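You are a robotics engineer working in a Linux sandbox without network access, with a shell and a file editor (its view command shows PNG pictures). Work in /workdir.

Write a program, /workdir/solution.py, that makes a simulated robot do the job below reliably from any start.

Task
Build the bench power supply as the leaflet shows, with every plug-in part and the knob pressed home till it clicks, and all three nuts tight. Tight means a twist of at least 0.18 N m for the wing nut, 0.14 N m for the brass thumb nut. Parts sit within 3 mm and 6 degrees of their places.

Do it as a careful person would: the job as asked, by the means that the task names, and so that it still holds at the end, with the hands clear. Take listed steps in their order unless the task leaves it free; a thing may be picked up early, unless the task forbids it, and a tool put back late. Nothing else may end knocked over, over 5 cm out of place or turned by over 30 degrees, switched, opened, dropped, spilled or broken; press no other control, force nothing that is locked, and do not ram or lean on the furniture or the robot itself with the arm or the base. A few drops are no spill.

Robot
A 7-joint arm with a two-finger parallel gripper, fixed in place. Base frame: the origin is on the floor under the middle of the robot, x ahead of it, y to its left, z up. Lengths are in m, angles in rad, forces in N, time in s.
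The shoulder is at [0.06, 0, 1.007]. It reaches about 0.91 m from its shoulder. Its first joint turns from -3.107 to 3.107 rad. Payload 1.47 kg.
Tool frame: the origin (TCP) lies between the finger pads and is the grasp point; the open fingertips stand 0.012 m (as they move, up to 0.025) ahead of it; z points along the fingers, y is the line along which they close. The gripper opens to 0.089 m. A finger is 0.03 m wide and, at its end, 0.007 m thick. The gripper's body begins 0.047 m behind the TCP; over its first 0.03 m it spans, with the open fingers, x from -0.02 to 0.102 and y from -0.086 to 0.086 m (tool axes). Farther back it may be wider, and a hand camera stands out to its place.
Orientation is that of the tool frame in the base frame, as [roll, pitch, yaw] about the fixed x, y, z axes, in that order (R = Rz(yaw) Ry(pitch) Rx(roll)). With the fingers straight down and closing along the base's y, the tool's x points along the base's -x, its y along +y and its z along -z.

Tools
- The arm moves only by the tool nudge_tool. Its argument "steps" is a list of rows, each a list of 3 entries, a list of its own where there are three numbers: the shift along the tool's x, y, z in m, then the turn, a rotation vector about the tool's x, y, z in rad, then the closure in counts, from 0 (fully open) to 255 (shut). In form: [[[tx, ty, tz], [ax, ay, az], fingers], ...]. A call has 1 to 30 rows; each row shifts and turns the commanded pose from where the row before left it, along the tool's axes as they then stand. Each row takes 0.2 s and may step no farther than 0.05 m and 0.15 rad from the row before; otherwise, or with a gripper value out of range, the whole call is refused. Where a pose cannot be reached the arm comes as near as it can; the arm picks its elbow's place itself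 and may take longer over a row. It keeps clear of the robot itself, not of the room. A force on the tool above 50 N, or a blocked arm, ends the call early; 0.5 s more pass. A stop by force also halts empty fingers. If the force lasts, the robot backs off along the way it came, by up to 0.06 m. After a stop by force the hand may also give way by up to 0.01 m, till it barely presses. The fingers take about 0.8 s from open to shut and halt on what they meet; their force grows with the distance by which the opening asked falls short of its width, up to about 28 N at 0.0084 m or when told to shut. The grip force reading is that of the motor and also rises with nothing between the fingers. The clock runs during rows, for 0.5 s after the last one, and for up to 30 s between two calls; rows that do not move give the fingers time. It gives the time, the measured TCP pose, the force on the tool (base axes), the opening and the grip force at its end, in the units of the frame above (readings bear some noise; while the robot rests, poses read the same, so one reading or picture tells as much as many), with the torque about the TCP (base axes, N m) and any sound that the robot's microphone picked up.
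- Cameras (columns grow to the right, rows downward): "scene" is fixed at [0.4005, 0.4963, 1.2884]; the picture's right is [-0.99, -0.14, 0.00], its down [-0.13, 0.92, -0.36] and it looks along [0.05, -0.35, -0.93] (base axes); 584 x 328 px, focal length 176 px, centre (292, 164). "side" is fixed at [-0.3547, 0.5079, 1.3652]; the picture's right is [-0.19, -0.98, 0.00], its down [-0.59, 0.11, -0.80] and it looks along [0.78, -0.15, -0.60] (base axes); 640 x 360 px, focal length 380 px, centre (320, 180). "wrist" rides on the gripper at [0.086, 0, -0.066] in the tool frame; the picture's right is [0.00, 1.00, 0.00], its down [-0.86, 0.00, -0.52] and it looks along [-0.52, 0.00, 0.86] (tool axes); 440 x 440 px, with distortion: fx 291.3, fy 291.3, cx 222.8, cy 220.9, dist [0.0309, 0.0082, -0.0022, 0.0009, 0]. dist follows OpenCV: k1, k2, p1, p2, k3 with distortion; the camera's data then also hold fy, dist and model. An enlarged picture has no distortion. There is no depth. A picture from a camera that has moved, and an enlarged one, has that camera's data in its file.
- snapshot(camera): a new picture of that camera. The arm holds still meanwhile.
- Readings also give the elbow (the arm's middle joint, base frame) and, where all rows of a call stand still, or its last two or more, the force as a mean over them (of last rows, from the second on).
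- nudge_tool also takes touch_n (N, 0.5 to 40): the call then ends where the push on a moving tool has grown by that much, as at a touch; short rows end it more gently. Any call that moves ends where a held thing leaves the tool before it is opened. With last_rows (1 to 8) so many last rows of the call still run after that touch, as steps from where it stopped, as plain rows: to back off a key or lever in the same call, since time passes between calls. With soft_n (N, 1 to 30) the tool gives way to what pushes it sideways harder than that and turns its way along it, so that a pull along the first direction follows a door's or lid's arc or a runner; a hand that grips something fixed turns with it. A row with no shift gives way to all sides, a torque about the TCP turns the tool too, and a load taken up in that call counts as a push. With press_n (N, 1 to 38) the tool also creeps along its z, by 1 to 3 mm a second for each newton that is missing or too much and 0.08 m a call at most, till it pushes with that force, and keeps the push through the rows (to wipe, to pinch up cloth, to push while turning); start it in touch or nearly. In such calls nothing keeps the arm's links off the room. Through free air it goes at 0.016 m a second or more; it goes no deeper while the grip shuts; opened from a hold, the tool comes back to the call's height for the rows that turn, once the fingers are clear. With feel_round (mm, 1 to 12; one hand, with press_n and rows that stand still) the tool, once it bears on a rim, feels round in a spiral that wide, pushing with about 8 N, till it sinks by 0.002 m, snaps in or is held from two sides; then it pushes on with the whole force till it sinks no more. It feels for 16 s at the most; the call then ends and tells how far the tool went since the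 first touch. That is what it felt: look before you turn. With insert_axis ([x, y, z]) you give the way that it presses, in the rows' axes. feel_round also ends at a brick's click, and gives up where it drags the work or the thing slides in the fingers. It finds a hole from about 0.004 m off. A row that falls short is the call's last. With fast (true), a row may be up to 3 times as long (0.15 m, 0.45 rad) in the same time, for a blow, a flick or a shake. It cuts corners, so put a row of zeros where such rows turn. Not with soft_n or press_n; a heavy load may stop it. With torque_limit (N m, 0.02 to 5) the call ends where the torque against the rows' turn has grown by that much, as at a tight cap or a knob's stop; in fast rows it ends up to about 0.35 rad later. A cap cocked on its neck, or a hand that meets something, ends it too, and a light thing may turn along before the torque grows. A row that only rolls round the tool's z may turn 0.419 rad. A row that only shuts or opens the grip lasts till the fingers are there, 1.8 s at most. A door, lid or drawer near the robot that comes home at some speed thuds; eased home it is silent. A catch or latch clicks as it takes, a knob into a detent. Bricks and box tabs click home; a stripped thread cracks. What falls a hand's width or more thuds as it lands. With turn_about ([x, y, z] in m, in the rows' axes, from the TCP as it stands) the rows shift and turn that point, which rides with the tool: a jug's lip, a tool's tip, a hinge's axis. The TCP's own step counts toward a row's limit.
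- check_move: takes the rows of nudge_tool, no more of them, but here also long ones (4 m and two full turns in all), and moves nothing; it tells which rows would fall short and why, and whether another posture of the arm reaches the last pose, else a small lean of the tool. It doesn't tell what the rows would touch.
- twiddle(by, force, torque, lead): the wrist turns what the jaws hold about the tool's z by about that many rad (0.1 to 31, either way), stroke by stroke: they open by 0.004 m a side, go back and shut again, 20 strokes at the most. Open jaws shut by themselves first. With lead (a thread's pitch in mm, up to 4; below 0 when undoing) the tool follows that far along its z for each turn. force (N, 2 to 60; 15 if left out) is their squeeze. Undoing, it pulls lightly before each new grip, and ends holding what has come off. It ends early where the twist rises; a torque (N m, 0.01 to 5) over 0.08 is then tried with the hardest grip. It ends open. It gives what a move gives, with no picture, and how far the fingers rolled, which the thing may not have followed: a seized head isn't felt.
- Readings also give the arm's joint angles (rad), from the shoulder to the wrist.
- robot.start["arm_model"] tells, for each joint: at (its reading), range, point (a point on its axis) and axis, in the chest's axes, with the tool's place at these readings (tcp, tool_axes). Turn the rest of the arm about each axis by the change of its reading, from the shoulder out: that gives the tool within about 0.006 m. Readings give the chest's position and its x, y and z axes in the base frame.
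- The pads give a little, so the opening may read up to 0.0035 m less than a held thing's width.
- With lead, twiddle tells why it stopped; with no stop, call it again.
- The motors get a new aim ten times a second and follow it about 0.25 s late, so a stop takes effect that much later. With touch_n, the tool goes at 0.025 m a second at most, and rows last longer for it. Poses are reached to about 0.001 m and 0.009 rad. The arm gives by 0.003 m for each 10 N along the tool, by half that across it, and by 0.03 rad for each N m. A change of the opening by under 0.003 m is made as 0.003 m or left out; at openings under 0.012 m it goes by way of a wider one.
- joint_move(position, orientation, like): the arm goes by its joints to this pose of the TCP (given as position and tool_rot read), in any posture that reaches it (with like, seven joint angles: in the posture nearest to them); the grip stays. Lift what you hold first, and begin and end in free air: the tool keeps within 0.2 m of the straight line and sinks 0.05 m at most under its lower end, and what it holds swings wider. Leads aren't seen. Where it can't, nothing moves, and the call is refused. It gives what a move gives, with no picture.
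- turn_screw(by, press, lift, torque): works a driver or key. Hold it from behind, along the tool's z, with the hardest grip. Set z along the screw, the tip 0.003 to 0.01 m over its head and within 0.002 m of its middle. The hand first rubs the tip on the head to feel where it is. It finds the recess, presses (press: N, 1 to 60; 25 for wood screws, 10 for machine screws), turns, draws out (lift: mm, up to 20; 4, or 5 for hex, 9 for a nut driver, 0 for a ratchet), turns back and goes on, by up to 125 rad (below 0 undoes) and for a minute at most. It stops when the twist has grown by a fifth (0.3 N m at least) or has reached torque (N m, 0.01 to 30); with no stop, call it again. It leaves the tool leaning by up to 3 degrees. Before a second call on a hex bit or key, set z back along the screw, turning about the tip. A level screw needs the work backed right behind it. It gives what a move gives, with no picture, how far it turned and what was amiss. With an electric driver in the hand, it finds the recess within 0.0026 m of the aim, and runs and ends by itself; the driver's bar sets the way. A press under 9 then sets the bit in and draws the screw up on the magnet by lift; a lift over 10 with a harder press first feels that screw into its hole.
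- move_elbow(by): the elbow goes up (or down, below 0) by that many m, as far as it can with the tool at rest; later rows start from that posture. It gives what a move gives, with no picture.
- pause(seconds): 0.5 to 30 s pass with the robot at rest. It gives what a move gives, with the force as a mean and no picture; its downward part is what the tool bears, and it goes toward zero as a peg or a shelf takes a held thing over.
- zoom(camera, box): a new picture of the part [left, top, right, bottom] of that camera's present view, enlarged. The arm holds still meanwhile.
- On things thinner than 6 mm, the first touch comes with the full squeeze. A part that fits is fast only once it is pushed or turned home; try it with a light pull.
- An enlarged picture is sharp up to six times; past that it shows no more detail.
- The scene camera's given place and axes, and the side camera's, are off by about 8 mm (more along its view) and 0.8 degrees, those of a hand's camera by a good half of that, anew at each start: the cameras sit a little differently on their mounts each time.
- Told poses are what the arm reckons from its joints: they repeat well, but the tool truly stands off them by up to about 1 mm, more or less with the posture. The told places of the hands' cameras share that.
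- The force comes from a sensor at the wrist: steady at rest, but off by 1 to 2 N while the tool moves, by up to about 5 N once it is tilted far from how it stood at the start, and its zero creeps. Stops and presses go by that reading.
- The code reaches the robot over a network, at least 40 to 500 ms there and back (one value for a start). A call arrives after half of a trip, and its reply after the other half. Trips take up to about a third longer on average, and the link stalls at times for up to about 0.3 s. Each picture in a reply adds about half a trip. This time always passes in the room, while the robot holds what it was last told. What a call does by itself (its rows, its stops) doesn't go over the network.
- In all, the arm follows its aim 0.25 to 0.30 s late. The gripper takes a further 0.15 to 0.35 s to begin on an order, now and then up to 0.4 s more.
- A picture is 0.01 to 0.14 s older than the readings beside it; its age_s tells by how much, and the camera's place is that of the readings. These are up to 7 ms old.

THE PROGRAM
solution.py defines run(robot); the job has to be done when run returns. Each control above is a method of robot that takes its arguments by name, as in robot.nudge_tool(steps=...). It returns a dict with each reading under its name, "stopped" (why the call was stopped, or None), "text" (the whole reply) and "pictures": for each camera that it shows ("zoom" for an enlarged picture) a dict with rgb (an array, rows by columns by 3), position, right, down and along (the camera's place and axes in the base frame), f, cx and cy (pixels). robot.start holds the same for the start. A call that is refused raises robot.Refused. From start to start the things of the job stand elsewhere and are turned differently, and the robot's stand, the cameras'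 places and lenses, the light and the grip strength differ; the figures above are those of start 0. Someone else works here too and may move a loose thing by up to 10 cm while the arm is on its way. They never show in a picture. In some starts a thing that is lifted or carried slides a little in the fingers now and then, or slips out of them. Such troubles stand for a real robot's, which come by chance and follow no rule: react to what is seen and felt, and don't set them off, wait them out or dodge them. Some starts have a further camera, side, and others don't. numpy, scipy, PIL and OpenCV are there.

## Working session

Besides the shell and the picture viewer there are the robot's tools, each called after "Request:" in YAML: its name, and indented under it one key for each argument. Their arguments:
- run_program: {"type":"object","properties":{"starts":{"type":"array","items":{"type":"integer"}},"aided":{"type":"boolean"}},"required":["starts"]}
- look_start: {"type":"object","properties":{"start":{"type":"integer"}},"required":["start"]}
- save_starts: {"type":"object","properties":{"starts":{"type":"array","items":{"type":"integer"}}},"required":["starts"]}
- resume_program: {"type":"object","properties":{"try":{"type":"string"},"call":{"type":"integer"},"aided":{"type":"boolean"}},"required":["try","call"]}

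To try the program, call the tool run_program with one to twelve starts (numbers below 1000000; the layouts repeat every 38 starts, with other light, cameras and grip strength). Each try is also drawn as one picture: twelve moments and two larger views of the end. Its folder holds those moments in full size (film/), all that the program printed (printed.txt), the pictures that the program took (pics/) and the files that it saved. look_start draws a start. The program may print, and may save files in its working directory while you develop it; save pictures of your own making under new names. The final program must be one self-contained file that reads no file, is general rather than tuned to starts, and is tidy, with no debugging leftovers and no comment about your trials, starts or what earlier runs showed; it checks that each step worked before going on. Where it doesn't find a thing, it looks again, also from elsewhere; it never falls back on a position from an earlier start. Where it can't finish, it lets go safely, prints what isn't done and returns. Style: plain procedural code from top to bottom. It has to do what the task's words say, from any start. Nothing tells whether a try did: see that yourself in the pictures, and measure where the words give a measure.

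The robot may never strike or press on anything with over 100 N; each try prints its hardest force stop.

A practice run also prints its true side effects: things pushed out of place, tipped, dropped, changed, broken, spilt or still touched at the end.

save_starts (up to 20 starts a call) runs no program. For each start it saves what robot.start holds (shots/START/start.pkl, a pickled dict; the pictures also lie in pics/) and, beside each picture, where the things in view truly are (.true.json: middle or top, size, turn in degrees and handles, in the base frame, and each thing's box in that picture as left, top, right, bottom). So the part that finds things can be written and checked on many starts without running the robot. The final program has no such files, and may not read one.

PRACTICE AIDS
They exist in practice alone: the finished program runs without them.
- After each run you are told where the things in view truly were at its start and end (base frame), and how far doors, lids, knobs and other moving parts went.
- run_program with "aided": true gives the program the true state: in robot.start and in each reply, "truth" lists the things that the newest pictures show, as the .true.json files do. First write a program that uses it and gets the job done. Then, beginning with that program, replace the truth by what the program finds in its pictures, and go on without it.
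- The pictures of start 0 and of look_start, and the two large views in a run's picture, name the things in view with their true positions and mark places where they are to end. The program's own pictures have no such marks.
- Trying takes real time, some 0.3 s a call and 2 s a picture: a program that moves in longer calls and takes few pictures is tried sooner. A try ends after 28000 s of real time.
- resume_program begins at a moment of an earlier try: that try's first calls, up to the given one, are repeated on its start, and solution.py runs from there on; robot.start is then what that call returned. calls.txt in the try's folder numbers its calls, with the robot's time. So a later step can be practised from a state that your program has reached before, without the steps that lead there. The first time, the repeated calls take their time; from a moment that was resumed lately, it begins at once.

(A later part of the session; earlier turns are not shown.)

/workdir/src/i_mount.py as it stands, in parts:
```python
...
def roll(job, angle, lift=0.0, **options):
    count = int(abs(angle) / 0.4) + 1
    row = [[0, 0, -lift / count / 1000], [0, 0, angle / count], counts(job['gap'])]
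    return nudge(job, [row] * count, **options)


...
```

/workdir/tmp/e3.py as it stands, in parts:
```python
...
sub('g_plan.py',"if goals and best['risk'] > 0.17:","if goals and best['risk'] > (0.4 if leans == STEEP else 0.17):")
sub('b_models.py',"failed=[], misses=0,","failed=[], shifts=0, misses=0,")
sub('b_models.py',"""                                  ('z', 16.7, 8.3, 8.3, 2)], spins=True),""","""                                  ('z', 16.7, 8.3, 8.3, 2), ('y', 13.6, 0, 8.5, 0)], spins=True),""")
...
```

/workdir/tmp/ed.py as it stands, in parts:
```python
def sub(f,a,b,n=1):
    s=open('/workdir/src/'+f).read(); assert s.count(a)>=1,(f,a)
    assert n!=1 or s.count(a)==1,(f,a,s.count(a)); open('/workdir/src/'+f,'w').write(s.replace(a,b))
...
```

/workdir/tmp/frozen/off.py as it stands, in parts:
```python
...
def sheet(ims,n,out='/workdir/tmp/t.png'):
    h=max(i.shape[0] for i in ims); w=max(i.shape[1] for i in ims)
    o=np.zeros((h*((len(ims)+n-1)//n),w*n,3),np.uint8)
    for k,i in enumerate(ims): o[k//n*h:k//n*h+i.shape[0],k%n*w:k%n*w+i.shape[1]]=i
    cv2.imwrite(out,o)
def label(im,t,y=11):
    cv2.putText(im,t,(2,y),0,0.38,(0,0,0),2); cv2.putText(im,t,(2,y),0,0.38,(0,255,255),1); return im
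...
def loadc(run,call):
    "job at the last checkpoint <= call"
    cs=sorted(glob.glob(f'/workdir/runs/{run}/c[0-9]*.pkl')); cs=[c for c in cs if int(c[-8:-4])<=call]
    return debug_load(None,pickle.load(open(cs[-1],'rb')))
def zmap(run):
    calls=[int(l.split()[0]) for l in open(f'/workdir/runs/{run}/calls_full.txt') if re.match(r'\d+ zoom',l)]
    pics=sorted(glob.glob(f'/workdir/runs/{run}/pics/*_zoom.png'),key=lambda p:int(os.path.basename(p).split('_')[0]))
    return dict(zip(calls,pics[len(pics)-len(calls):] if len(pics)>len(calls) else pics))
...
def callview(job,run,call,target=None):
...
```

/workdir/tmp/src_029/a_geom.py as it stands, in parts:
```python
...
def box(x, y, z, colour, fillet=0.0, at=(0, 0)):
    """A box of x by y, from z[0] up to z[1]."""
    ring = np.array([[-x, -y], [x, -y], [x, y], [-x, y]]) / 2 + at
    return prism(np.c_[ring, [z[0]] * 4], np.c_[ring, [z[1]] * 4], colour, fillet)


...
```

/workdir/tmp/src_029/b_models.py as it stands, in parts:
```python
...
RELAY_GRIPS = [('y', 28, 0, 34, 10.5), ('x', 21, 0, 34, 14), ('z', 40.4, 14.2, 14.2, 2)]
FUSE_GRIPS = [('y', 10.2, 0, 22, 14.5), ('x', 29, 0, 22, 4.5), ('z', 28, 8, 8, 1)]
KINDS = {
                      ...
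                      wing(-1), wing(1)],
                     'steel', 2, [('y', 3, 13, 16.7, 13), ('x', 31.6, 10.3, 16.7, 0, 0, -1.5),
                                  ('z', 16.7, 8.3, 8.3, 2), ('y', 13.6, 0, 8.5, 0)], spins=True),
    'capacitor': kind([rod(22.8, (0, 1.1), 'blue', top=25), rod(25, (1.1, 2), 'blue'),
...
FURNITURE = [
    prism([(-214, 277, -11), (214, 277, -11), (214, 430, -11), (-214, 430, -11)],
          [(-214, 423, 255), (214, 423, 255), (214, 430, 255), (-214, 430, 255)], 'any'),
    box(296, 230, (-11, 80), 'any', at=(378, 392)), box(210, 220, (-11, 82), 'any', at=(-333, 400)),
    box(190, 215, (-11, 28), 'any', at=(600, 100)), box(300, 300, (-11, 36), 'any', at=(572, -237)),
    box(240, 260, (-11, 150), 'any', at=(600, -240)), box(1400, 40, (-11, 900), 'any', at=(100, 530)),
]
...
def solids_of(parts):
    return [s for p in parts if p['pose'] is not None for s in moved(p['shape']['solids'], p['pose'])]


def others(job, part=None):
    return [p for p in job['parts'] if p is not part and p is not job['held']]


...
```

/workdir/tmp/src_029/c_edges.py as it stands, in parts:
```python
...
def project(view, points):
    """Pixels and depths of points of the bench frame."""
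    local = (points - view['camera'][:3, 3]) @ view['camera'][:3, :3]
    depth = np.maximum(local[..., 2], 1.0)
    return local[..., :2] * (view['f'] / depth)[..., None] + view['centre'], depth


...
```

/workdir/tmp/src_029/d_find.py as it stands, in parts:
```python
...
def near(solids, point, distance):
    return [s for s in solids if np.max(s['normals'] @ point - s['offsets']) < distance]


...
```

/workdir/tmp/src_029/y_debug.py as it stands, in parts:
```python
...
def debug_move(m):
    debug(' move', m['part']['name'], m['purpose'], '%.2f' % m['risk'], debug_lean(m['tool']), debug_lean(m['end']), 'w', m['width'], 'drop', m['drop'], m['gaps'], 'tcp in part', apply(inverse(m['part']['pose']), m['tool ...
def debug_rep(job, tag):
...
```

```bash
cd /workdir && cat src/f_look.py
```

```text
# ---------------------------------------------------------------- looking

def camera_of(job, told):
    return inverse(job['bench']) @ told @ job['mount']


def make_view(job, picture, distance):
    axes = Rotation.from_matrix(np.array([picture['right'], picture['down'], picture['along']]).T)
    told = frame(np.array(picture['position']) * 1000, axes.as_matrix())
    gap = job['reply']['finger_gap'] * 1000
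    return dict(rgb=picture['rgb'], f=picture['f'], told=told, range=distance, camera=camera_of(job, told),
                centre=np.array([picture['cx'], picture['cy']]) - 0.5,
                screens=moved(finger_solids(gap), tool_pose(job)))


def look(job, target=None, radius=None):
    """An enlarged picture of the hand's camera, of all within the radius round the target."""
    lens = job['lens']
    size = lens['rgb'].shape[0]
    half, middle, distance = size / 2, np.array([size, size]) / 2, 450.0
    if target is not None:
        x, y, z = apply(inverse(tool_pose(job) @ LENS @ job['mount']), target)
        distance = float(np.linalg.norm([x, y, z]))
        half = np.clip(lens['f'] * radius * distance / z ** 2, size / 12, half)
        middle = np.clip(np.array([x, y]) * lens['f'] / z + [lens['cx'], lens['cy']], half, size - half)
    (left, top), side = (middle - half).astype(int).tolist(), int(2 * half)
    picture = job['robot'].zoom(camera='wrist', box=[left, top, left + side, top + side])['pictures']['zoom']
    job['tool'] = shifted(job['tool'], np.array(picture['position']) * 1000 - apply(job['tool'], LENS[:3, 3]))
    return make_view(job, picture, distance)


def viewpoint(target, eye, heading, dip=8.0):
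    """The tool pose that puts the camera at the eye, on the heading's side of the hand."""
    along = unit(target - eye)
    right = unit(np.cross(along, heading))
    axes = np.array([right, np.cross(along, right), along]).T @ turn((1, 0, 0), -dip)
    return frame(eye, axes) @ inverse(LENS)


def go_to_see(job, target, distance, bearing, slant, maps, heading=None):
    """Brings the camera near the wanted line of sight; bearing 0 is from beyond the target."""
    outward = unit((target - shoulder(job)) * [1, 1, 0])
    wanted = turn(UP, bearing) @ (outward * np.sin(np.radians(slant)) + UP * np.cos(np.radians(slant)))
    side = (bearing + 180) % 360 - 180
    headings = [turn(UP, yaw) @ outward
                for yaw in (np.clip(side, -110, 110) if slant > 25 else 0, np.clip(side, -50, 50), 0)]
    for retreat in (0.0, 0.15, -0.15, 0.3, -0.3, 0.45, 0.6):
        eye = target + unit(wanted - outward * retreat) * distance
        for ahead in headings if heading is None else [heading, *headings]:
            pose = viewpoint(target, eye, ahead)
            if headroom(maps[9.0], pose, hand_points(job)) > 20 and posture(job, pose, fold=2.72) is not None:
                with suppress(NoWay):
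                    return go(job, pose, maps)
    raise Setback('no place to look from')


def board_in(view):
    """The orange oblong's pose and the colour of the blue plate round it, or None."""
    tone = blurred(view['rgb'])
    red, green, blue = np.moveaxis(tone + 5, 2, 0)
    orange = ((red > 1.3 * green) & (green > 1.35 * blue)).astype('u1')
    plate = (blue > 1.12 * red) & (blue > 0.98 * green)
    orange = cv2.morphologyEx(orange, cv2.MORPH_CLOSE, np.ones((5, 5)))
    eye, axes = view['camera'][:3, 3], view['camera'][:3, :3]
    for contour in sorted(cv2.findContours(orange, cv2.RETR_EXTERNAL, cv2.CHAIN_APPROX_NONE)[0],
                          key=cv2.contourArea, reverse=True)[:5]:
        patch = cv2.fillConvexPoly(np.zeros_like(orange), cv2.convexHull(contour), 1)
        border = cv2.dilate(patch, np.ones((21, 21))) > cv2.dilate(patch, np.ones((7, 7)))
        if patch.sum() < 2000 or plate[border].mean() < 0.35 or not within(view, contour, 2).all():
            continue
        rays = np.c_[(contour[:, 0] - view['centre']) / view['f'], np.ones(len(contour))] @ axes.T
        middle, sides, angle = cv2.minAreaRect((1000 * rays[:, :2] / -rays[:, 2:]).astype('f4'))
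        if 1.45 < max(sides) / min(sides) < 1.75:
            drop = 1000 * (262 + 164) / sum(sides)
            place = eye + np.r_[np.array(middle) / 1000, -1] * drop
            return (frame(place, turn(UP, angle + 90 * (sides[1] > sides[0]))),
                    np.median(tone[border & plate], 0))
    return None


def level(pose):
    return pose[:2, 2] * 2000


def align(job, shape, pose, views, shift, yaw):
    """Fits a level shape whose pose is known to within about this shift (mm) and yaw (degrees)."""
    for view in views:
        expect(job, view, [])
    poses, scores = climb(np.array([pose] * 4), shape['middle'], lambda p: colour_scores(shape, p, views)[0],
                          shift, (0, 0, yaw), 16)
    return fit_edges(shape, poses[scores.argmax()], views, (2, 1.5, 1, 0.8), belief=level)


def move_frame(job, change, views=()):
    """Takes a pose of the bench frame as its new origin."""
    job['bench'], job['aim'] = job['bench'] @ change, inverse(change) @ job['aim']
    for view in views:
        view.update(screens=moved(view['screens'], inverse(change)), camera=camera_of(job, view['told']))
        view.pop('table', None)


def recognise_board(job, view, board, plate):
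    """Makes the board the origin of the bench frame, if its sockets are where they belong."""
    sockets, before = job['sockets'], job['bench']
    job['cast'] = plate / PLATE / (plate / PLATE)[1]
    guesses = []
    for yaw in (0, 180):
        guess = before @ board @ frame(axes=turn(UP, yaw)) @ frame(-BOARD_MIDDLE)
        move_frame(job, inverse(job['bench']) @ guess, [view])
        pose = align(job, sockets, frame(), [view], 6.0, 1.5)
        guesses.append((merit(sockets, pose, [view], [])['colour'], guess @ pose))
    share, best = max(guesses, key=lambda g: g[0])
    debug('board', [round(g[0], 2) for g in guesses])
    move_frame(job, inverse(job['bench']) @ (best if share > 0.4 else before))
    return share > 0.4


def find_bench(job):
    """Looks round from high up till the board is seen."""
    centre = shoulder(job)
    for radius, height in ((470, 260), (380, 330), (560, 220)):
        for bearing in (22, 60, -20, -65):
            outward = turn(UP, bearing) @ [1, 0, 0]
            eye = centre + outward * (radius - 60) + UP * height
            pose = viewpoint(centre + outward * radius - UP * 250, eye, outward)
            angles = posture(job, pose, fold=2.72)
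            if angles is None:
                continue
            lift = centre[2] + 80 - tool_pose(job)[2, 3]
            if lift > 0:
                travel(job, raised(tool_pose(job), lift))
            seen = swing_to(job, pose, angles) and board_in(look(job))
            if seen and recognise_board(job, look(job, seen[0][:3, 3], 170), *seen):
                job['skyline'] = widen(job['ground'], 45)
                return
    raise Setback('the board is nowhere to be seen')


def fit_mount(job, views):
    """Finds the camera's error on its mount and the board's pose that make the views agree.
    Each view may also be shifted a little, as the arm's own error differs with its posture."""
    sockets = job['sockets']
    poses = [align(job, sockets, frame(), [view], 6.0, 1.0) for view in views]
    stiffness = np.r_[[0.2] * 3, [60] * 3, [0.2] * 3, [60] * 3, [2.0] * 3 * len(views)]
    for reach in (20.0, 3.0, 2.0, 2.0, 1.5, 1.0, 0.8):
        matches = [match_edges(sockets, p, v, min(reach, 1.0), v['screens']) for p, v in zip(poses, views)]

        def placed(x):
            return [v['camera'] @ inverse(twist(x[6:12])) @ inverse(v['camera']) @ shifted(twist(x[:6]), s)
                    for v, s in zip(views, x[12:].reshape(-1, 3))]

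        step = solve(lambda x: np.concatenate([misfit(m, p) for m, p in zip(matches, placed(x))]),
                     np.concatenate([m['strength'] * m['length'] for m in matches]), len(stiffness), reach,
                     lambda x: np.r_[x * stiffness, 20 * level(job['bench'] @ twist(x[:6]))])
        job['mount'] = job['mount'] @ twist(step[6:12])
        move_frame(job, twist(step[:6]), views)
        poses = [frame(shift) for shift in step[12:].reshape(-1, 3)]
    support = [edge_share(sockets, pose, [view]) for pose, view in zip(poses, views)]
    debug('calibrate', np.round(support, 2), np.round(job['mount'][:3, 3], 2), np.round(np.degrees(rotation_vector(job['mount'])), 2), np.round(job['bench'][:3, 3], 2), np.round(np.degrees(rotation_vector(job['bench'])), 2), np.round(np.linalg.norm(step[12:].reshape(-1, 3), axis=1), 2))
    return np.median(support) > 0.6 and np.median(np.abs(step[12:])) < 1.0


def calibrate(job):
    """Looks at the board from all sides, to learn how the camera sits on its mount."""
    maps = height_maps(job)
    for distance in (290, 320, 260):
        views = []
        for bearing, slant in ((0, 0), (100, 42), (60, 30), (180, 15), (-60, 30), (-100, 42)):
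            go_to_see(job, BOARD_MIDDLE, distance, bearing, slant, maps)
            views.append(look(job, BOARD_MIDDLE, 125))
        if fit_mount(job, views):
            return
    raise Setback('the views of the board do not agree')


def fit_plate(job, views):
    """Makes the plate the origin of the bench frame; the board has some play on it."""
    plate = align(job, job['holders'], frame(), views, 1.5, 1.0)
    plate[2, 3] = 0.0
    debug('plate', np.round(plate[:3, 3], 2), np.round(np.degrees(rotation_vector(plate)), 2), round(np.divide(*edge_support(job['holders'], plate, views)), 2))
    move_frame(job, plate, views)
    job['board'] = inverse(plate)
    job['floor'] = floor_of(job)


ZONES = np.array([(-285, 100, 0), (10, 100, 0), (325, 100, 0)], float)
FAR_ZONES = np.array([(-300, 60, 0), (0, 140, 0), (300, 140, 0), (560, 40, 0)], float)
DESK = ((-445, -85), (720, 280))

# The order in which parts are sought, the plainest first, and the stretch of x to try first.
SEARCH = {
    'meter panel': (-110, 110),
    **dict.fromkeys(['transformer', 'rubber pad', 'clamp disc', 'rectifier', 'yellow fuse', 'red fuse',
                     'knob', 'wing nut'], (-445, -100)),
    **dict.fromkeys(['regulator card', 'capacitor', 'purple relay', 'orange relay', 'white relay',
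                     'terminal block', 'thumb nut', 'spacer'], (100, 520)),
}


def survey_views(job, middle, bearings):
    """Pictures of a third of the desk, in four tiles from each of the sides."""
    maps, views = height_maps(job), []
    for bearing in bearings:
        go_to_see(job, middle, 420, bearing, 17, maps, heading=(0, 1, 0))
        views += [look(job, middle + (x, y, 0), 108) for x in (-92, 92) for y in (-92, 92)]
    return views


def convincing(job, part, found, edges=0.45):
    """Whether what was found has the part's edges and colours, and is not in the place of another."""
    if found is None or found['edges'] < edges or found['colour'] < np.clip(0.8 - 1.5 * found['edges'], -0.4, -0.1):
        return False
    points = apply(found['pose'], part['shape']['body'])
    solids = near(FURNITURE + solids_of(others(job, part)), points.mean(0), 100)
    return inside(solids, points, -1.0).mean() < 0.1 and height_at(job['ground'], points.mean(0)) < 1


def note_pose(job, part, pose):
    """Notes where a loose part is; one that seems to float or sink a little is on what is under it."""
    gap = float(headroom(job['floor'][0], pose, bearing_points(part['shape'], pose)))
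    part['pose'] = raised(pose, -gap if -2.5 < gap < 6.5 else 0)


def survey(job):
    """Finds the plate and the parts, each first on its own side and then anywhere."""
    views = [survey_views(job, middle, (-90, 90)) for middle in ZONES]
    fit_plate(job, sum(views, []))
    for anywhere in (False, True):
        for part in sorted(job['parts'], key=lambda p: list(SEARCH).index(p['name'])):
            left, right = (DESK[0][0], DESK[1][0]) if anywhere else SEARCH[part['name']]
            if part['pose'] is None:
                shown = [v for middle, some in zip(ZONES, views) if left < middle[0] < right for v in some]
                found = find_part(job, part, shown, (left, DESK[0][1]), (right, DESK[1][1]))
                debug_found('survey', job, part, found, shown)
                part['last'] = np.array([(left + right) / 2, 100, 0])
                if convincing(job, part, found):
                    note_pose(job, part, found['pose'])


def new_job(robot):
    """All that is known about the job. The told places of the tool and of its camera differ by an
    offset; the camera's are the ones used."""
    ground = draw_heights(np.full(MAP_SIZE, DESK_TOP, 'f4'), GROUND + FURNITURE)
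    lens, told = robot.start['pictures']['wrist'], told_pose(robot.start)
    offset = np.array(lens['position']) * 1000 - apply(told, LENS[:3, 3])
    return dict(robot=robot, reply=robot.start, arm=arm_model(robot.start), lens=lens, offset=offset,
                tool=shifted(told, offset), aim=shifted(told, offset), gap=OPEN, held=None, clicks=0,
                bench=frame(), board=frame(), mount=frame(), cast=np.ones(3), parts=make_parts(),
                sockets=make_shape(SOCKETS, 2.5, 3000), holders=make_shape(HOLDERS, 2.0, 1500),
                ground=ground, skyline=np.full(MAP_SIZE, -1e4, 'f4'), felt=[])
```

```bash
cd /workdir/tmp && python - <<'E'
from off import *
run='029_start6'
z=zmap(run)
ks=[k for k in z if 126<k<=153]
print(ks)
ims=[label(cv2.resize(cv2.imread(z[k]),(330,330)),str(k)) for k in ks]
sheet(ims,5)
E
```

```text
[130, 132, 138, 145, 146, 147, 148, 150, 151, 152, 153]
```

View /workdir/tmp/t.png

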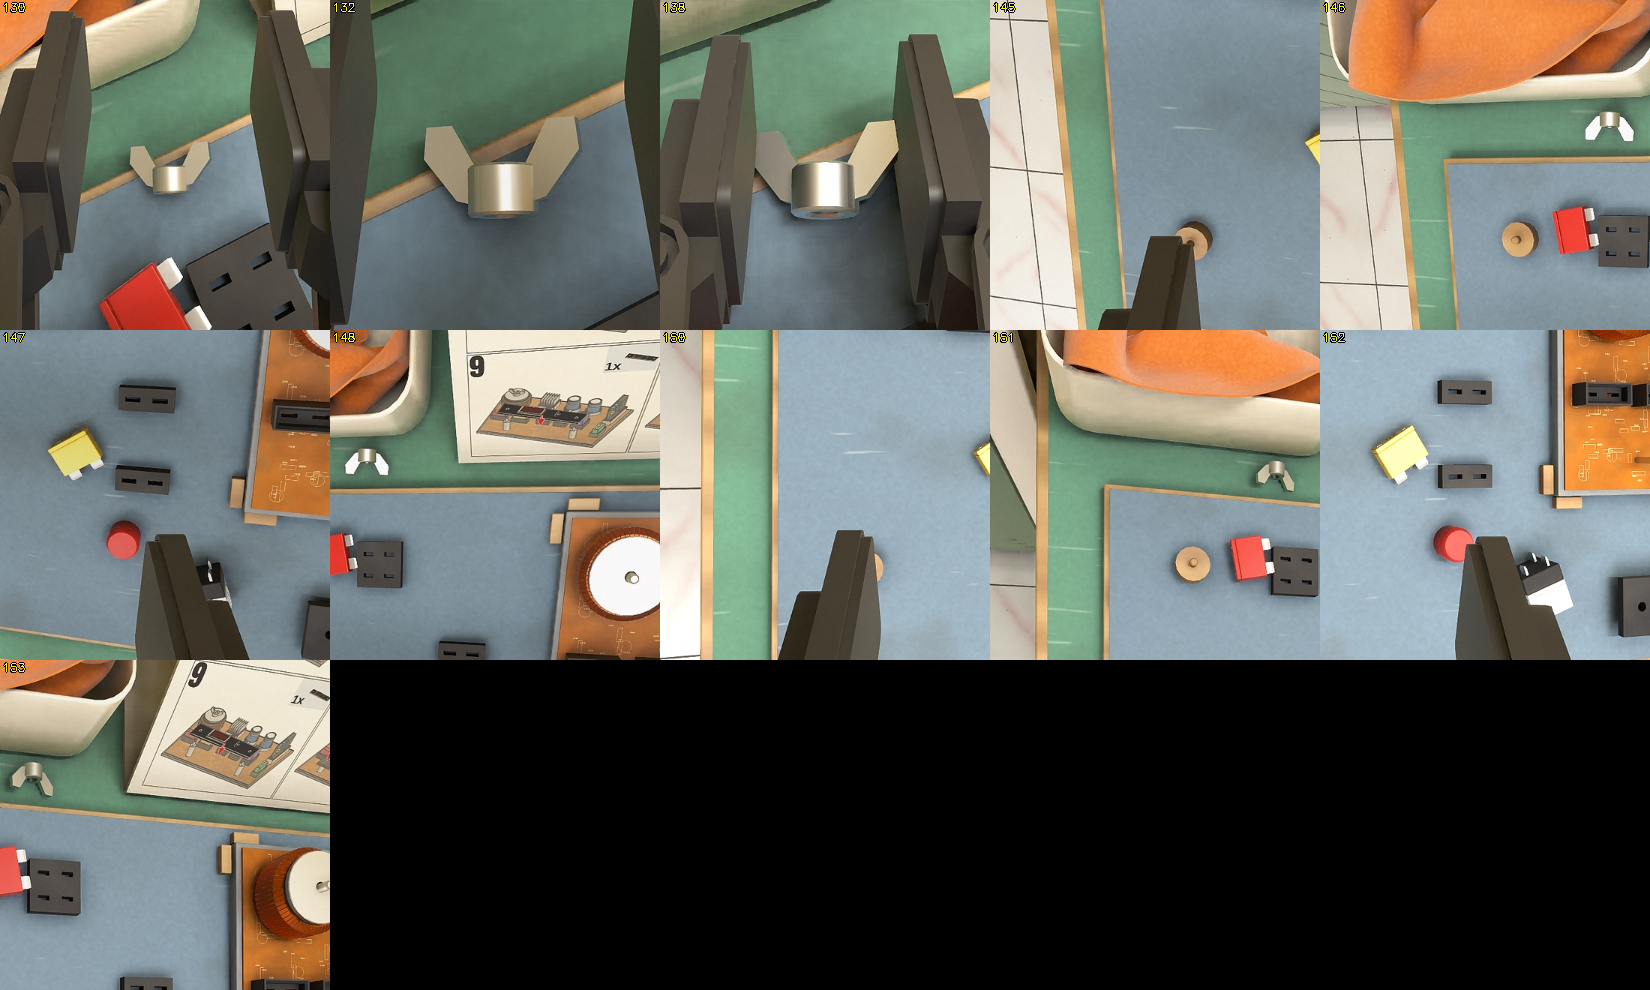

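```bash
cd /workdir/runs && for d in 028_* 029_*; do awk -v d=$d '/move wing nut/ {m=$0} / grip / {if (m!="") {g=$0; print d, substr(m,1,140); print "      ", substr(g,1,70); m=""; w=1; next}} /SETBACK wing/ {print "       !!", substr($0,1,90)} /move [a-v]|move white|move yellow/ {m=""}' $d/log.txt | sed -E 's/ +/ /g; s/tcp in part/@/; s/move wing nut//; s/ to \[.*//; s/drop [0-9.]+ \[[^]]*\]//' | awk '/^02/{printf "\n%s", $0; next} /grip/{printf " | %s %s %s %s", $3,$4,$(NF-1),$NF; next} {printf " %s", substr($0,1,60)}' | grep -v "mount.* w 3 .*| 3 [0-9.]* [-0-9.]* False$"; done | grep . | sed 's/SETBACK wing nut//g; s/_start/_/' | cut -c1-200
```

```text
028_11 142  turn 0.15 58h 30l w 31.6  @ [ 6.16 18.15 25.3 ] | 31.6 31.3 -1.35 True
028_13 132  shift 0.30 0 0 w 31.6  @ [-6.64 18.98 10.5 ] | 31.6 31.099999999999998 -2.81 T
028_13 154  turn 0.27 52h 37l w 31.6  @ [-7.27 20.65 23.94] | 31.6 30.8 -2.03 True
028_14 183  shift 0.34 0 0 w 31.6  @ [-6.46 20.1 19.5 ] | 31.6 31.2 -2.73 True
028_14 205  turn 0.18 60h 30l w 31.6  @ [-5.86 18.25 25.3 ] | 31.6 31.2 -0.06 True
028_15 178  turn 0.27 51h 37l w 31.6  @ [-7.37 20.61 23.94] | 31.6 31.2 -1.94 True
028_16 139  shift 0.24 0 0 w 16.7  @ [ 6.83 20.36 8.3 ] | 16.7 17.1 -2.72 True
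028_16 161  turn 0.17 59h 30l w 31.6  @ [ 6.06 18.19 25.3 ] | 31.6 31.3 -0.36 True
028_17 131  turn 0.16 58h 30l w 31.6  @ [ 6.65 17.98 25.3 ] | 31.6 31.2 -0.58 True
028_18 168  shift 0.17 1 0 w 31.6  @ [ 6.49 19.04 13.5 ] | 31.6 12.9 -2.83 True  !! 174  the fingers closed to 13 mm instead
028_19 161  turn 0.27 51h 37l w 31.6  @ [ 0. 21.89 23.94] | 31.6 30.8 -1.55 True
028_2 212  shift 0.41 0 0 w 16.7  @ [-4.74 23.17 8.3 ] | 16.7 16.8 -2.94 True
028_2 239  turn 0.16 58h 30l w 31.6  @ [ 6.47 18.04 25.3 ] | 31.6 30.8 -1.27 True
028_5 132  shift 0.17 1 0 w 31.6  @ [-6.58 19. 13.5 ] | 31.6 12.9 -1.79 True  !! 138  the fingers closed to 13 mm instead
  !! 149  there is no room to take hold of it  !! 161  there is no room to take hold of it  !! 171  there is no room to take hold of it  !! 211  there is no room to take hold of it  !! 221  there is n
028_7 136  turn 0.13 59h 30l w 31.6  @ [-7.65 17.58 25.3 ] | 31.6 31.3 -1.94 True
029_0 162  shift 0.47 36l 37l w 31.6  @ [-7.21 21.35 10.41] | 31.6 31.4 -0.19 True
029_0 184  turn 0.23 59h 30l w 31.6  @ [-6.18 18.15 25.3 ] | 31.6 31.4 -0.17 True
029_1 157  turn 0.39 51h 37l w 31.6  @ [ 7.82 20.44 23.94] | 31.6 31.2 -1.67 True
029_10 144  shift 0.19 0 0 w 31.6  @ [-6.4 19.07 13.5 ] | 31.6 31.3 -2.44 True  !! 153  DROPPED on purpose 
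029_10 170  turn 0.30 59h 30l w 31.6  @ [-6.69 19.17 27.27] | 31.6 31.3 -1.95 True
029_10 192  mount 0.01 0 0 w 3  @ [ 0. 0. 35.49] | 3 2.7 0.38 False  !! 242  the fingers closed to 13 mm on the   !! 245  the arm fell short of its aim 
029_12 181  shift 0.30 0 0 w 31.6  @ [-6.5 19.03 13.5 ] | 31.6 31.4 -1.71 True
029_12 203  turn 0.27 59h 30l w 31.6  @ [-6.18 18.15 25.3 ] | 31.6 31.4 -0.16 True
029_15 134  shift 0.24 0 0 w 31.6  @ [-6.78 18.93 13.5 ] | 31.6 13.2 -2.26 True  !! 140  the fingers closed to 13 mm instead
029_19 132  turn 0.39 51h 37l w 31.6  @ [ 7.91 20.41 23.94] | 31.6 30.8 -2.14 True
029_3 179  shift 0.37 0 0 w 31.6  @ [ 6.12 19.16 7.5 ] | 31.6 31.2 -2.47 True
029_3 201  turn 0.36 51h 37l w 31.6  @ [ 7.81 20.45 23.94] | 31.6 30.8 -2.29 True
029_4 186  mount 0.02 0 0 w 3  @ [-0. -0. 35.49] | 3 2.9 0.58 False  !! 196  DROPPED on purpose 
029_4 250  shift 0.98 2l 37l w 31.6  @ [ 0.13 22.48 6.7 ] | 31.6 32.0 -0.59 True
029_4 270  turn 0.24 59h 30l w 31.6  @ [ 0.1 19.17 25.3 ] | 31.6 31.2 -0.84 True
029_6 132  shift 0.37 63h 60h w 31.6  @ [-7.06 17.82 1.7 ] | 31.6 30.8 -1.08 True  !! 140  the wing nut slipped out of the fin  !! 153  there is no room to take hold of it  !! 274  the wing nut is now
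029_7 134  turn 0.21 58h 30l w 31.6  @ [-6.69 17.96 25.3 ] | 31.6 31.3 -1.07 True  !! 155  the wing nut is not where it was se
029_8 156  shift 0.30 0 0 w 16.7  @ [ 6.93 20.33 8.3 ] | 16.7 17.1 -2.12 True  !! 166  DROPPED on purpose 
029_8 194  shift 0.64 5l 45l w 31.6  @ [ 1.64 21.44 3.22] | 31.6 31.9 -1.22 True
029_8 216  turn 0.22 60h 30l w 31.6  @ [ 6.62 17.99 25.3 ] | 31.6 31.099999999999998 short -0.27
029_9 159  turn 0.33 51h 38l w 31.6  @ [ 7.37 20.61 23.94] | 31.6 30.8 -2.4 True
```

```bash
cd /workdir/tmp && cat > bins.py <<'E'
from off import *
def box_lines(im,view,s,col):
    for ring in (s['low'],s['high']):
        for a,b in zip(ring,np.roll(ring,1,0)):
            P,d=project(view,np.linspace(a,b,60))
            for p,dd in zip(P,d):
                if dd>20: cv2.circle(im,tuple(np.round(p).astype(int).tolist()),0,col,-1)
ims=[]
for run in sys.argv[1:]:
    job=loadc(run,60); z=zmap(run); c0=int(sorted(glob.glob(f'/workdir/runs/{run}/c[0-9]*.pkl'))[0][-8:-4])
    ks=[k for k in z if k<=c0][-24:]
    for k in (ks[1],ks[5]):
        v=callview(job,run,k); im=np.ascontiguousarray(v['rgb'][...,::-1])
        for s in S.FURNITURE[:3]: box_lines(im,v,s,(255,0,255))
        ims.append(label(im,run+' %d'%k))
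sheet(ims,4)
E
python bins.py 029_start6 029_start0 029_start9 029_start15
```

```text
(no output)
```

View /workdir/tmp/t.png

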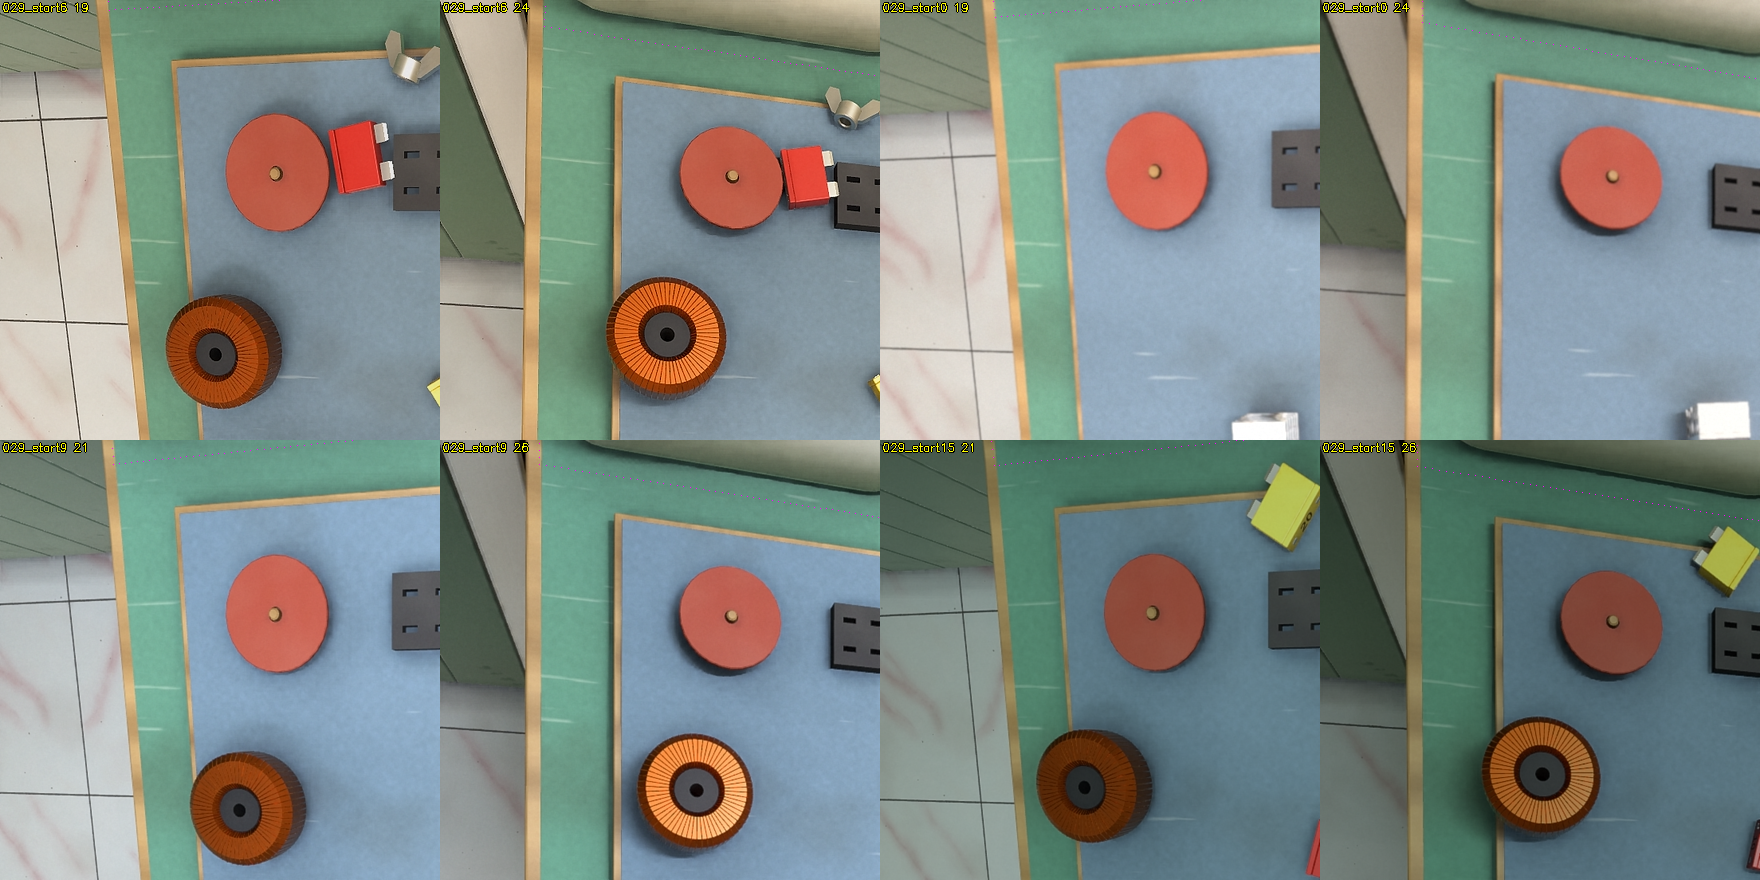

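```bash
cd /workdir/tmp && cat > bins2.py <<'E'
from off import *
run='029_start6'; job=loadc(run,160); z=zmap(run)
ks=[k for k in z if 140<k<=650]
good=[]
tgt=np.array(eval(sys.argv[1]),float)
for k in ks:
    v=callview(job,run,k); p,d=project(v,tgt)
    if (p>60).all() and (p<380).all(): good.append((k,v))
seen=[];ims=[]
for k,v in good:
    c=v['camera'][:3,3]
    if any(np.linalg.norm(c-s)<40 for s in seen): continue
    seen.append(c)
    im=cv2.resize(np.ascontiguousarray(v['rgb'][...,::-1]),None,fx=1.3,fy=1.3)
    for (y,zz),col in zip(eval(sys.argv[2]),[(255,0,255),(255,0,0),(0,0,255),(0,0,0)]):
        P,d=project(v,np.linspace((tgt[0]-110,y,zz),(tgt[0]+110,y,zz),23))
        for p in P: cv2.circle(im,tuple(np.round((p+.5)*1.3-.5).astype(int).tolist()),1,col,-1)
    ims.append(label(im,'%d %s'%(k,np.round(c)))[:400])
sheet(ims[:6],3)
E
python bins2.py "(-300,295,50)" "[(290,82),(300,70),(305,-11)]"
```

```text
(no output)
```

View /workdir/tmp/t.png

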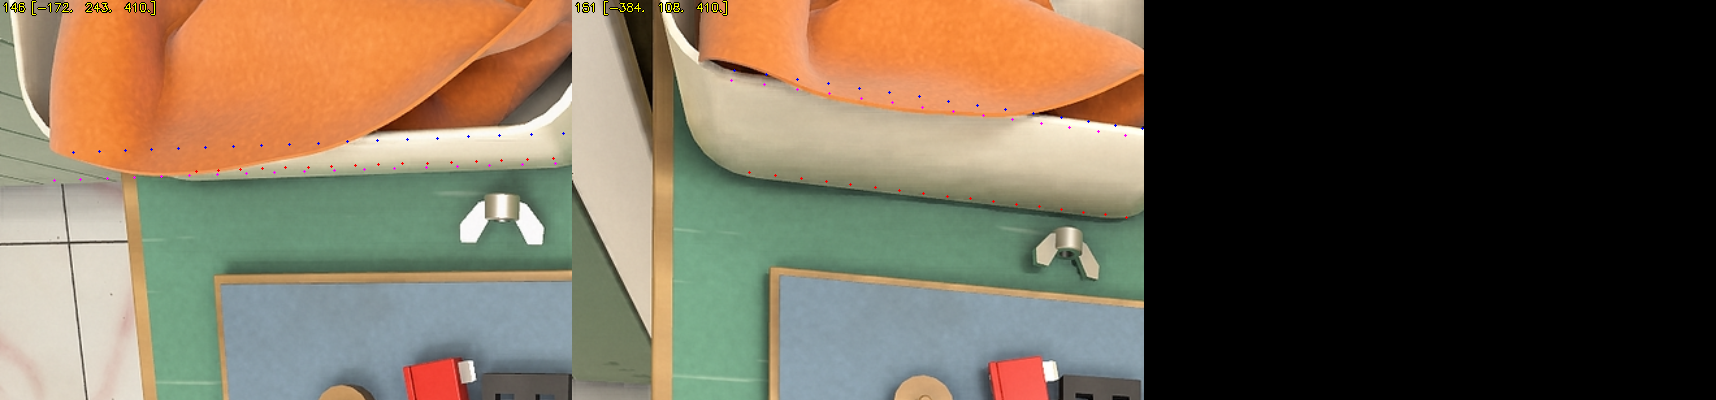

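```bash
cd /workdir/runs && cat > ../tmp/grips.py <<'E'
import sys,glob,re,collections
D=collections.defaultdict(list)
for pre in sys.argv[1:]:
  for f in sorted(glob.glob(f'/workdir/runs/{pre}*/log.txt')):
    name=None
    for l in open(f):
        m=re.match(r'\s*\d+\s+move (.*?) (mount|shift|turn|hold|drag)',l)
        if m: name=m[1].replace('orange ','').replace('white ','').replace('purple ','').replace('red ','').replace('yellow ','')
        m=re.match(r'\s*\d+\s+grip (\S+) (\S+)',l)
        if m: D[name,float(m[1])].append(round(float(m[2]),1))
for k in sorted(D):
    v=sorted(D[k]); print(k,len(v),v if len(v)<9 else (v[:3],v[len(v)//2],v[-3:]))
E
python ../tmp/grips.py 028 029
```

```text
('capacitor', 25.0) 105 ([0.0, 24.3, 24.3], 24.8, [25.0, 25.0, 25.0])
('capacitor', 42.3) 5 [42.0, 42.0, 42.0, 42.0, 42.1]
('clamp disc', 48.0) 26 ([47.2, 47.2, 47.3], 48.7, [48.8, 48.8, 48.8])
('fuse', 10.2) 45 ([10.2, 10.2, 10.3], 10.4, [10.5, 10.6, 10.6])
('fuse', 28.0) 9 ([22.0, 22.4, 22.4], 22.5, [27.9, 28.1, 28.2])
('fuse', 29.0) 74 ([28.7, 28.7, 28.7], 28.8, [29.3, 29.3, 29.3])
('knob', 17.0) 1 [16.8]
('knob', 22.1) 28 ([21.5, 21.5, 21.5], 21.6, [21.9, 22.0, 22.0])
('meter panel', 40.0) 25 ([39.9, 39.9, 39.9], 40.0, [40.0, 40.1, 40.2])
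('rectifier', 28.0) 57 ([27.9, 27.9, 27.9], 28.1, [28.1, 28.2, 28.2])
('regulator card', 10.8) 24 ([10.7, 10.8, 10.8], 11.2, [11.2, 11.3, 11.3])
('regulator card', 51.5) 2 [51.5, 56.0]
('regulator card', 58.0) 1 [58.0]
('regulator card', 60.0) 1 [60.2]
('relay', 21.0) 3 [20.9, 21.2, 21.2]
('relay', 28.0) 204 ([0.0, 27.9, 27.9], 28.0, [28.2, 28.4, 28.9])
('relay', 40.4) 3 [41.2, 41.3, 41.3]
('rubber pad', 54.0) 27 ([52.8, 52.8, 53.0], 53.6, [54.1, 54.1, 54.1])
('spacer', 14.0) 58 ([12.7, 12.7, 12.7], 13.6, [14.0, 14.1, 14.1])
('terminal block', 13.0) 24 ([12.7, 12.7, 12.7], 13.2, [13.3, 13.3, 13.3])
('terminal block', 29.3) 3 [28.7, 28.7, 28.8]
('terminal block', 31.0) 35 ([30.7, 30.7, 30.7], 30.8, [31.2, 31.2, 31.3])
('thumb nut', 19.8) 76 ([17.5, 17.5, 17.5], 18.5, [19.3, 19.4, 19.4])
('transformer', 58.2) 28 ([56.8, 56.8, 57.2], 58.8, [58.9, 58.9, 58.9])
('wing nut', 3.0) 23 ([2.6, 2.7, 2.7], 2.8, [2.9, 2.9, 2.9])
('wing nut', 16.7) 3 [16.8, 17.1, 17.1]
('wing nut', 31.6) 31 ([12.9, 12.9, 13.2], 31.2, [31.4, 31.9, 32.0])
```

```bash
cd /workdir/runs && grep -n -B7 -E "grip 28 2[278]\.[0-9]+" 02[89]*/log.txt | grep -E "fuse|grip 28 22" | grep -E "move|close|grip" | sed -E 's/\[ +/[/g; s/ +\]/]/g; s/ +/ /g; s/tcp in part/@/; s/\/log.txt.[0-9]+.//' | cut -c1-150 | head -40
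```

```text
028_start5 688 move red fuse shift 0.33 0 0 w 28 drop 0.0 [35. 35.] @ [-0. 21.61 8.] to [-349.9 111.27 5.1]
028_start5 694 close red fuse c0.88 e0.82 [-231.79 172.21 5.09] up [0. 1. 0.] [-0.34 -0.64 -0.01] [0. -0. -0.76]
028_start5 694 move red fuse shift 0.34 0 0 w 28 drop 0.0 [35. 35.] @ [0. 21.61 8.] to [-349.9 111.27 5.1]
029_start0 902 move yellow fuse shift 0.57 36h 0 w 28 drop 0.0 [35. 35.] @ [-0. 22.66 8.] to [-346.51 122.61 5.1]
029_start0 906 close yellow fuse c0.83 e0.84 [-203.02 49.37 12.66] up [-0.6 0.8 0.05] [-0.42 -0.77 0.] [-0. -0. -0.03]
029_start0 906 move yellow fuse shift 0.56 36h 0 w 28 drop 0.0 [35. 35.] @ [0. 22.66 8.] to [-346.51 122.61 5.1]
029_start15 644 move yellow fuse shift 0.57 45l 45l w 28 drop 0.0 [35. 35.] @ [-7.03 24. 8.] to [-315.62 123.14 5.1]
029_start15 650 close yellow fuse c0.77 e0.91 LEAN [-276.94 255.76 4.95] up [0.01 1. 0.04] [-1.47 -0.47 -0.15] [-0.98 -2.22 -0.27]
029_start15 650 move yellow fuse shift 0.60 45l 45l w 28 drop 0.0 [35. 35.] @ [-7.79 24.76 8.] to [-315.62 123.14 5.1]
029_start15 655 grip 28 22.0 27.8 [0.3, 1.2, -0.1] short 0.05 False
029_start15 675 close yellow fuse c0.59 e0.88 [-281.09 257.51 5.1] up [-0. 1. 0.] [-0.12 -0.39 0.] [0. 0. -0.13]
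029_start15 675 move yellow fuse shift 0.57 51h 52h w 28 drop 0.0 [35. 35.] @ [-9.9 22.96 8.] to [-315.62 123.14 5.1]
029_start15 681 close yellow fuse c0.90 e0.89 [-281.09 257.56 5.08] up [-0. 1. 0.] [-0. 0.05 -0.01] [-0. -0. -0.02]
029_start15 681 move yellow fuse shift 0.56 51h 52h w 28 drop 0.0 [35. 35.] @ [-9.9 22.96 8.] to [-315.62 123.14 5.1]
029_start15 686 grip 28 22.5 27.5 [0.5, 1.2, 1.1] short -0.4 False
029_start4 924 move yellow fuse shift 0.52 52h 51h w 28 drop 0.0 [35. 35.] @ [9.9 22.96 8.] to [-279.59 141.15 5.1]
029_start4 930 close yellow fuse c0.82 e0.78 [-256.62 253.5 5.1] up [-0. 1. -0.] [0.36 -0.75 -0.] [0. 0. 0.73]
029_start4 930 move yellow fuse shift 0.51 52h 51h w 28 drop 0.0 [35. 35.] @ [9.9 22.96 8.] to [-279.59 141.15 5.1]
029_start4 935 grip 28 22.4 27.8 [0.3, -0.8, 0.8] short 0.49 False
029_start4 949 move yellow fuse shift 0.61 52h 51h w 28 drop 0.0 [35. 35.] @ [9.9 22.96 8.] to [-279.59 141.15 5.1]
029_start4 953 close yellow fuse c0.80 e0.92 [-253.04 254.21 5.07] up [-0. 1. 0.] [0.17 0.28 -0.03] [-0. 0. 0.15]
029_start4 953 move yellow fuse shift 0.61 52h 51h w 28 drop 0.0 [35. 35.] @ [9.9 22.96 8.] to [-279.59 141.15 5.1]
029_start4 958 grip 28 22.4 27.8 [0.3, -0.8, 0.7] short -0.41 False
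029_start4 972 move yellow fuse shift 0.71 51h 51h w 28 drop 0.0 [35. 35.] @ [9.9 22.96 8.] to [-279.59 141.15 5.1]
029_start4 976 close yellow fuse c0.77 e0.90 [-250.21 254.26 5.07] up [0. 1. 0.] [-0.22 0.04 -0.03] [-0. 0. 0.6]
029_start4 976 move yellow fuse shift 0.71 51h 51h w 28 drop 0.0 [35. 35.] @ [9.9 22.96 8.] to [-279.59 141.15 5.1]
029_start4 981 grip 28 22.4 28.2 [0.0, -1.0, -0.1] short -0.31 False
029_start41033 close yellow fuse c0.57 e0.85 [-247.4 254.6 5.1] up [0. 1. 0.] [0.16 0.18 0.] [-0. 0. 0.41]
029_start41033 move yellow fuse shift 0.78 51h 51h w 28 drop 0.0 [35. 35.] @ [9.9 22.96 8.] to [-358.51 146.61 5.1]
029_start41039 close yellow fuse c0.82 e0.90 [-247.58 254.3 5.06] up [0. 1. 0.] [-0.18 -0.3 -0.04] [-0. 0. -0.47]
029_start41045 close yellow fuse c0.58 e0.85 LEAN [-247.86 254.61 4.95] up [-0.01 1. 0.03] [-0.28 0.31 -0.15] [0.19 1.9 0.21]
029_start91410 move yellow fuse shift 0.54 1 0 w 28 drop 0.0 [35. 35.] @ [0. 22.66 8.] to [-283.02 100.17 5.1]
029_start91414 close yellow fuse c0.72 e0.83 [-251.84 163.58 5.07] up [0.01 1. 0.02] [0.38 0.09 0.01] [-0. -0. -0.38]
029_start91414 move yellow fuse shift 0.54 1 0 w 28 drop 0.0 [35. 35.] @ [-0. 22.66 8.] to [-283.02 100.17 5.1]
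```

```bash
cd /workdir/tmp && python - <<'E'
from ed import *
sub('b_models.py',"FUSE_GRIPS = [('y', 10.2, 0, 22, 14.5), ('x', 29, 0, 22, 4.5), ('z', 28, 8, 8, 1)]","FUSE_GRIPS = [('y', 10.2, 0, 22, 14.5), ('x', 29, 0, 22, 4.5), ('z', 28, 8, 8, 1, 7, 0), ('z', 28, 8, 8, 1, -7, 0)]")
sub('b_models.py',"""[('y', 3, 13, 16.7, 13), ('x', 31.6, 10.3, 16.7, 0, 0, -1.5),
                                  ('z', 16.7, 8.3, 8.3, 2), ('y', 13.6, 0, 8.5, 0)]""","""[('y', 3, 13, 16.7, 13), ('z', 16.7, 8.3, 8.3, 2),
                                  ('x', 31.6, 10.3, 16.7, 0, 0, -1.5), ('y', 13.6, 0, 8.5, 0)]""")
sub('b_models.py',"""box(296, 230, (-11, 80), 'any', at=(378, 392)), box(210, 220, (-11, 82), 'any', at=(-333, 400)),
""","""box(296, 230, (-11, 80), 'any', at=(378, 392)),
    box(210, 210, (-11, 82), 'any', at=(-333, 404)), box(100, 20, (60, 82), 'any', at=(-368, 299)),
""")
sub('f_look.py',"solids = near(FURNITURE + solids_of(others(job, part)), points.mean(0), 100)","solids = near(solids_of(others(job, part)), points.mean(0), 100)")
E
cd .. && ./build.sh z_dev && cd tmp; grep -n "SETBACK" ../runs/029_start8/log.txt ../runs/029_start10/log.txt| cut -c1-130
```

```text
../runs/029_start8/log.txt:34:  60 SETBACK rubber pad DROPPED on purpose 
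../runs/029_start8/log.txt:104: 166 SETBACK wing nut DROPPED on purpose 
../runs/029_start8/log.txt:199: 328 SETBACK capacitor the capacitor is not where it was seen 
../runs/029_start8/log.txt:342: 556 SETBACK regulator card DROPPED on purpose 
../runs/029_start8/log.txt:353: 576 SETBACK regulator card there is no room to take hold of it 
../runs/029_start8/log.txt:359: 590 SETBACK regulator card there is no room to take hold of it 
../runs/029_start8/log.txt:365: 601 SETBACK regulator card there is no room to take hold of it 
../runs/029_start8/log.txt:371: 612 SETBACK regulator card there is no room to take hold of it 
../runs/029_start8/log.txt:377: 623 SETBACK regulator card there is no room to take hold of it 
../runs/029_start8/log.txt:566: 923 SETBACK spacer DROPPED on purpose 
../runs/029_start8/log.txt:740:1200 SETBACK knob DROPPED on purpose 
../runs/029_start8/log.txt:764:1242 SETBACK knob a finger met something 8 mm short of the grasp 
../runs/029_start10/log.txt:92: 153 SETBACK wing nut DROPPED on purpose 
../runs/029_start10/log.txt:139: 242 SETBACK wing nut the fingers closed to 13 mm on the wing nut 
../runs/029_start10/log.txt:142: 245 SETBACK wing nut the arm fell short of its aim 
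../runs/029_start10/log.txt:239: 396 SETBACK rectifier DROPPED on purpose 
../runs/029_start10/log.txt:321: 527 SETBACK regulator card DROPPED on purpose 
../runs/029_start10/log.txt:424: 693 SETBACK purple relay the purple relay is not where it was seen 
../runs/029_start10/log.txt:566: 913 SETBACK meter panel DROPPED on purpose 
../runs/029_start10/log.txt:573: 926 SETBACK meter panel there is no room to take hold of it 
../runs/029_start10/log.txt:584:1047 SETBACK meter panel the meter panel is nowhere to be seen 
../runs/029_start10/log.txt:591:1088 SETBACK meter panel there is no room to take hold of it 
../runs/029_start10/log.txt:598:1103 SETBACK meter panel there is no room to take hold of it 
../runs/029_start10/log.txt:609:1224 SETBACK meter panel the meter panel is nowhere to be seen 
../runs/029_start10/log.txt:718:1395 SETBACK knob the knob is not felt in its socket 
../runs/029_start10/log.txt:747:1442 SETBACK knob the knob is not felt in its socket 
../runs/029_start10/log.txt:776:1487 SETBACK knob the knob is not felt in its socket 
../runs/029_start10/log.txt:805:1533 SETBACK knob the knob is not felt in its socket 
../runs/029_start10/log.txt:834:1577 SETBACK knob the knob is not felt in its socket 
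../runs/029_start10/log.txt:863:1621 SETBACK knob the knob is not felt in its socket 
```

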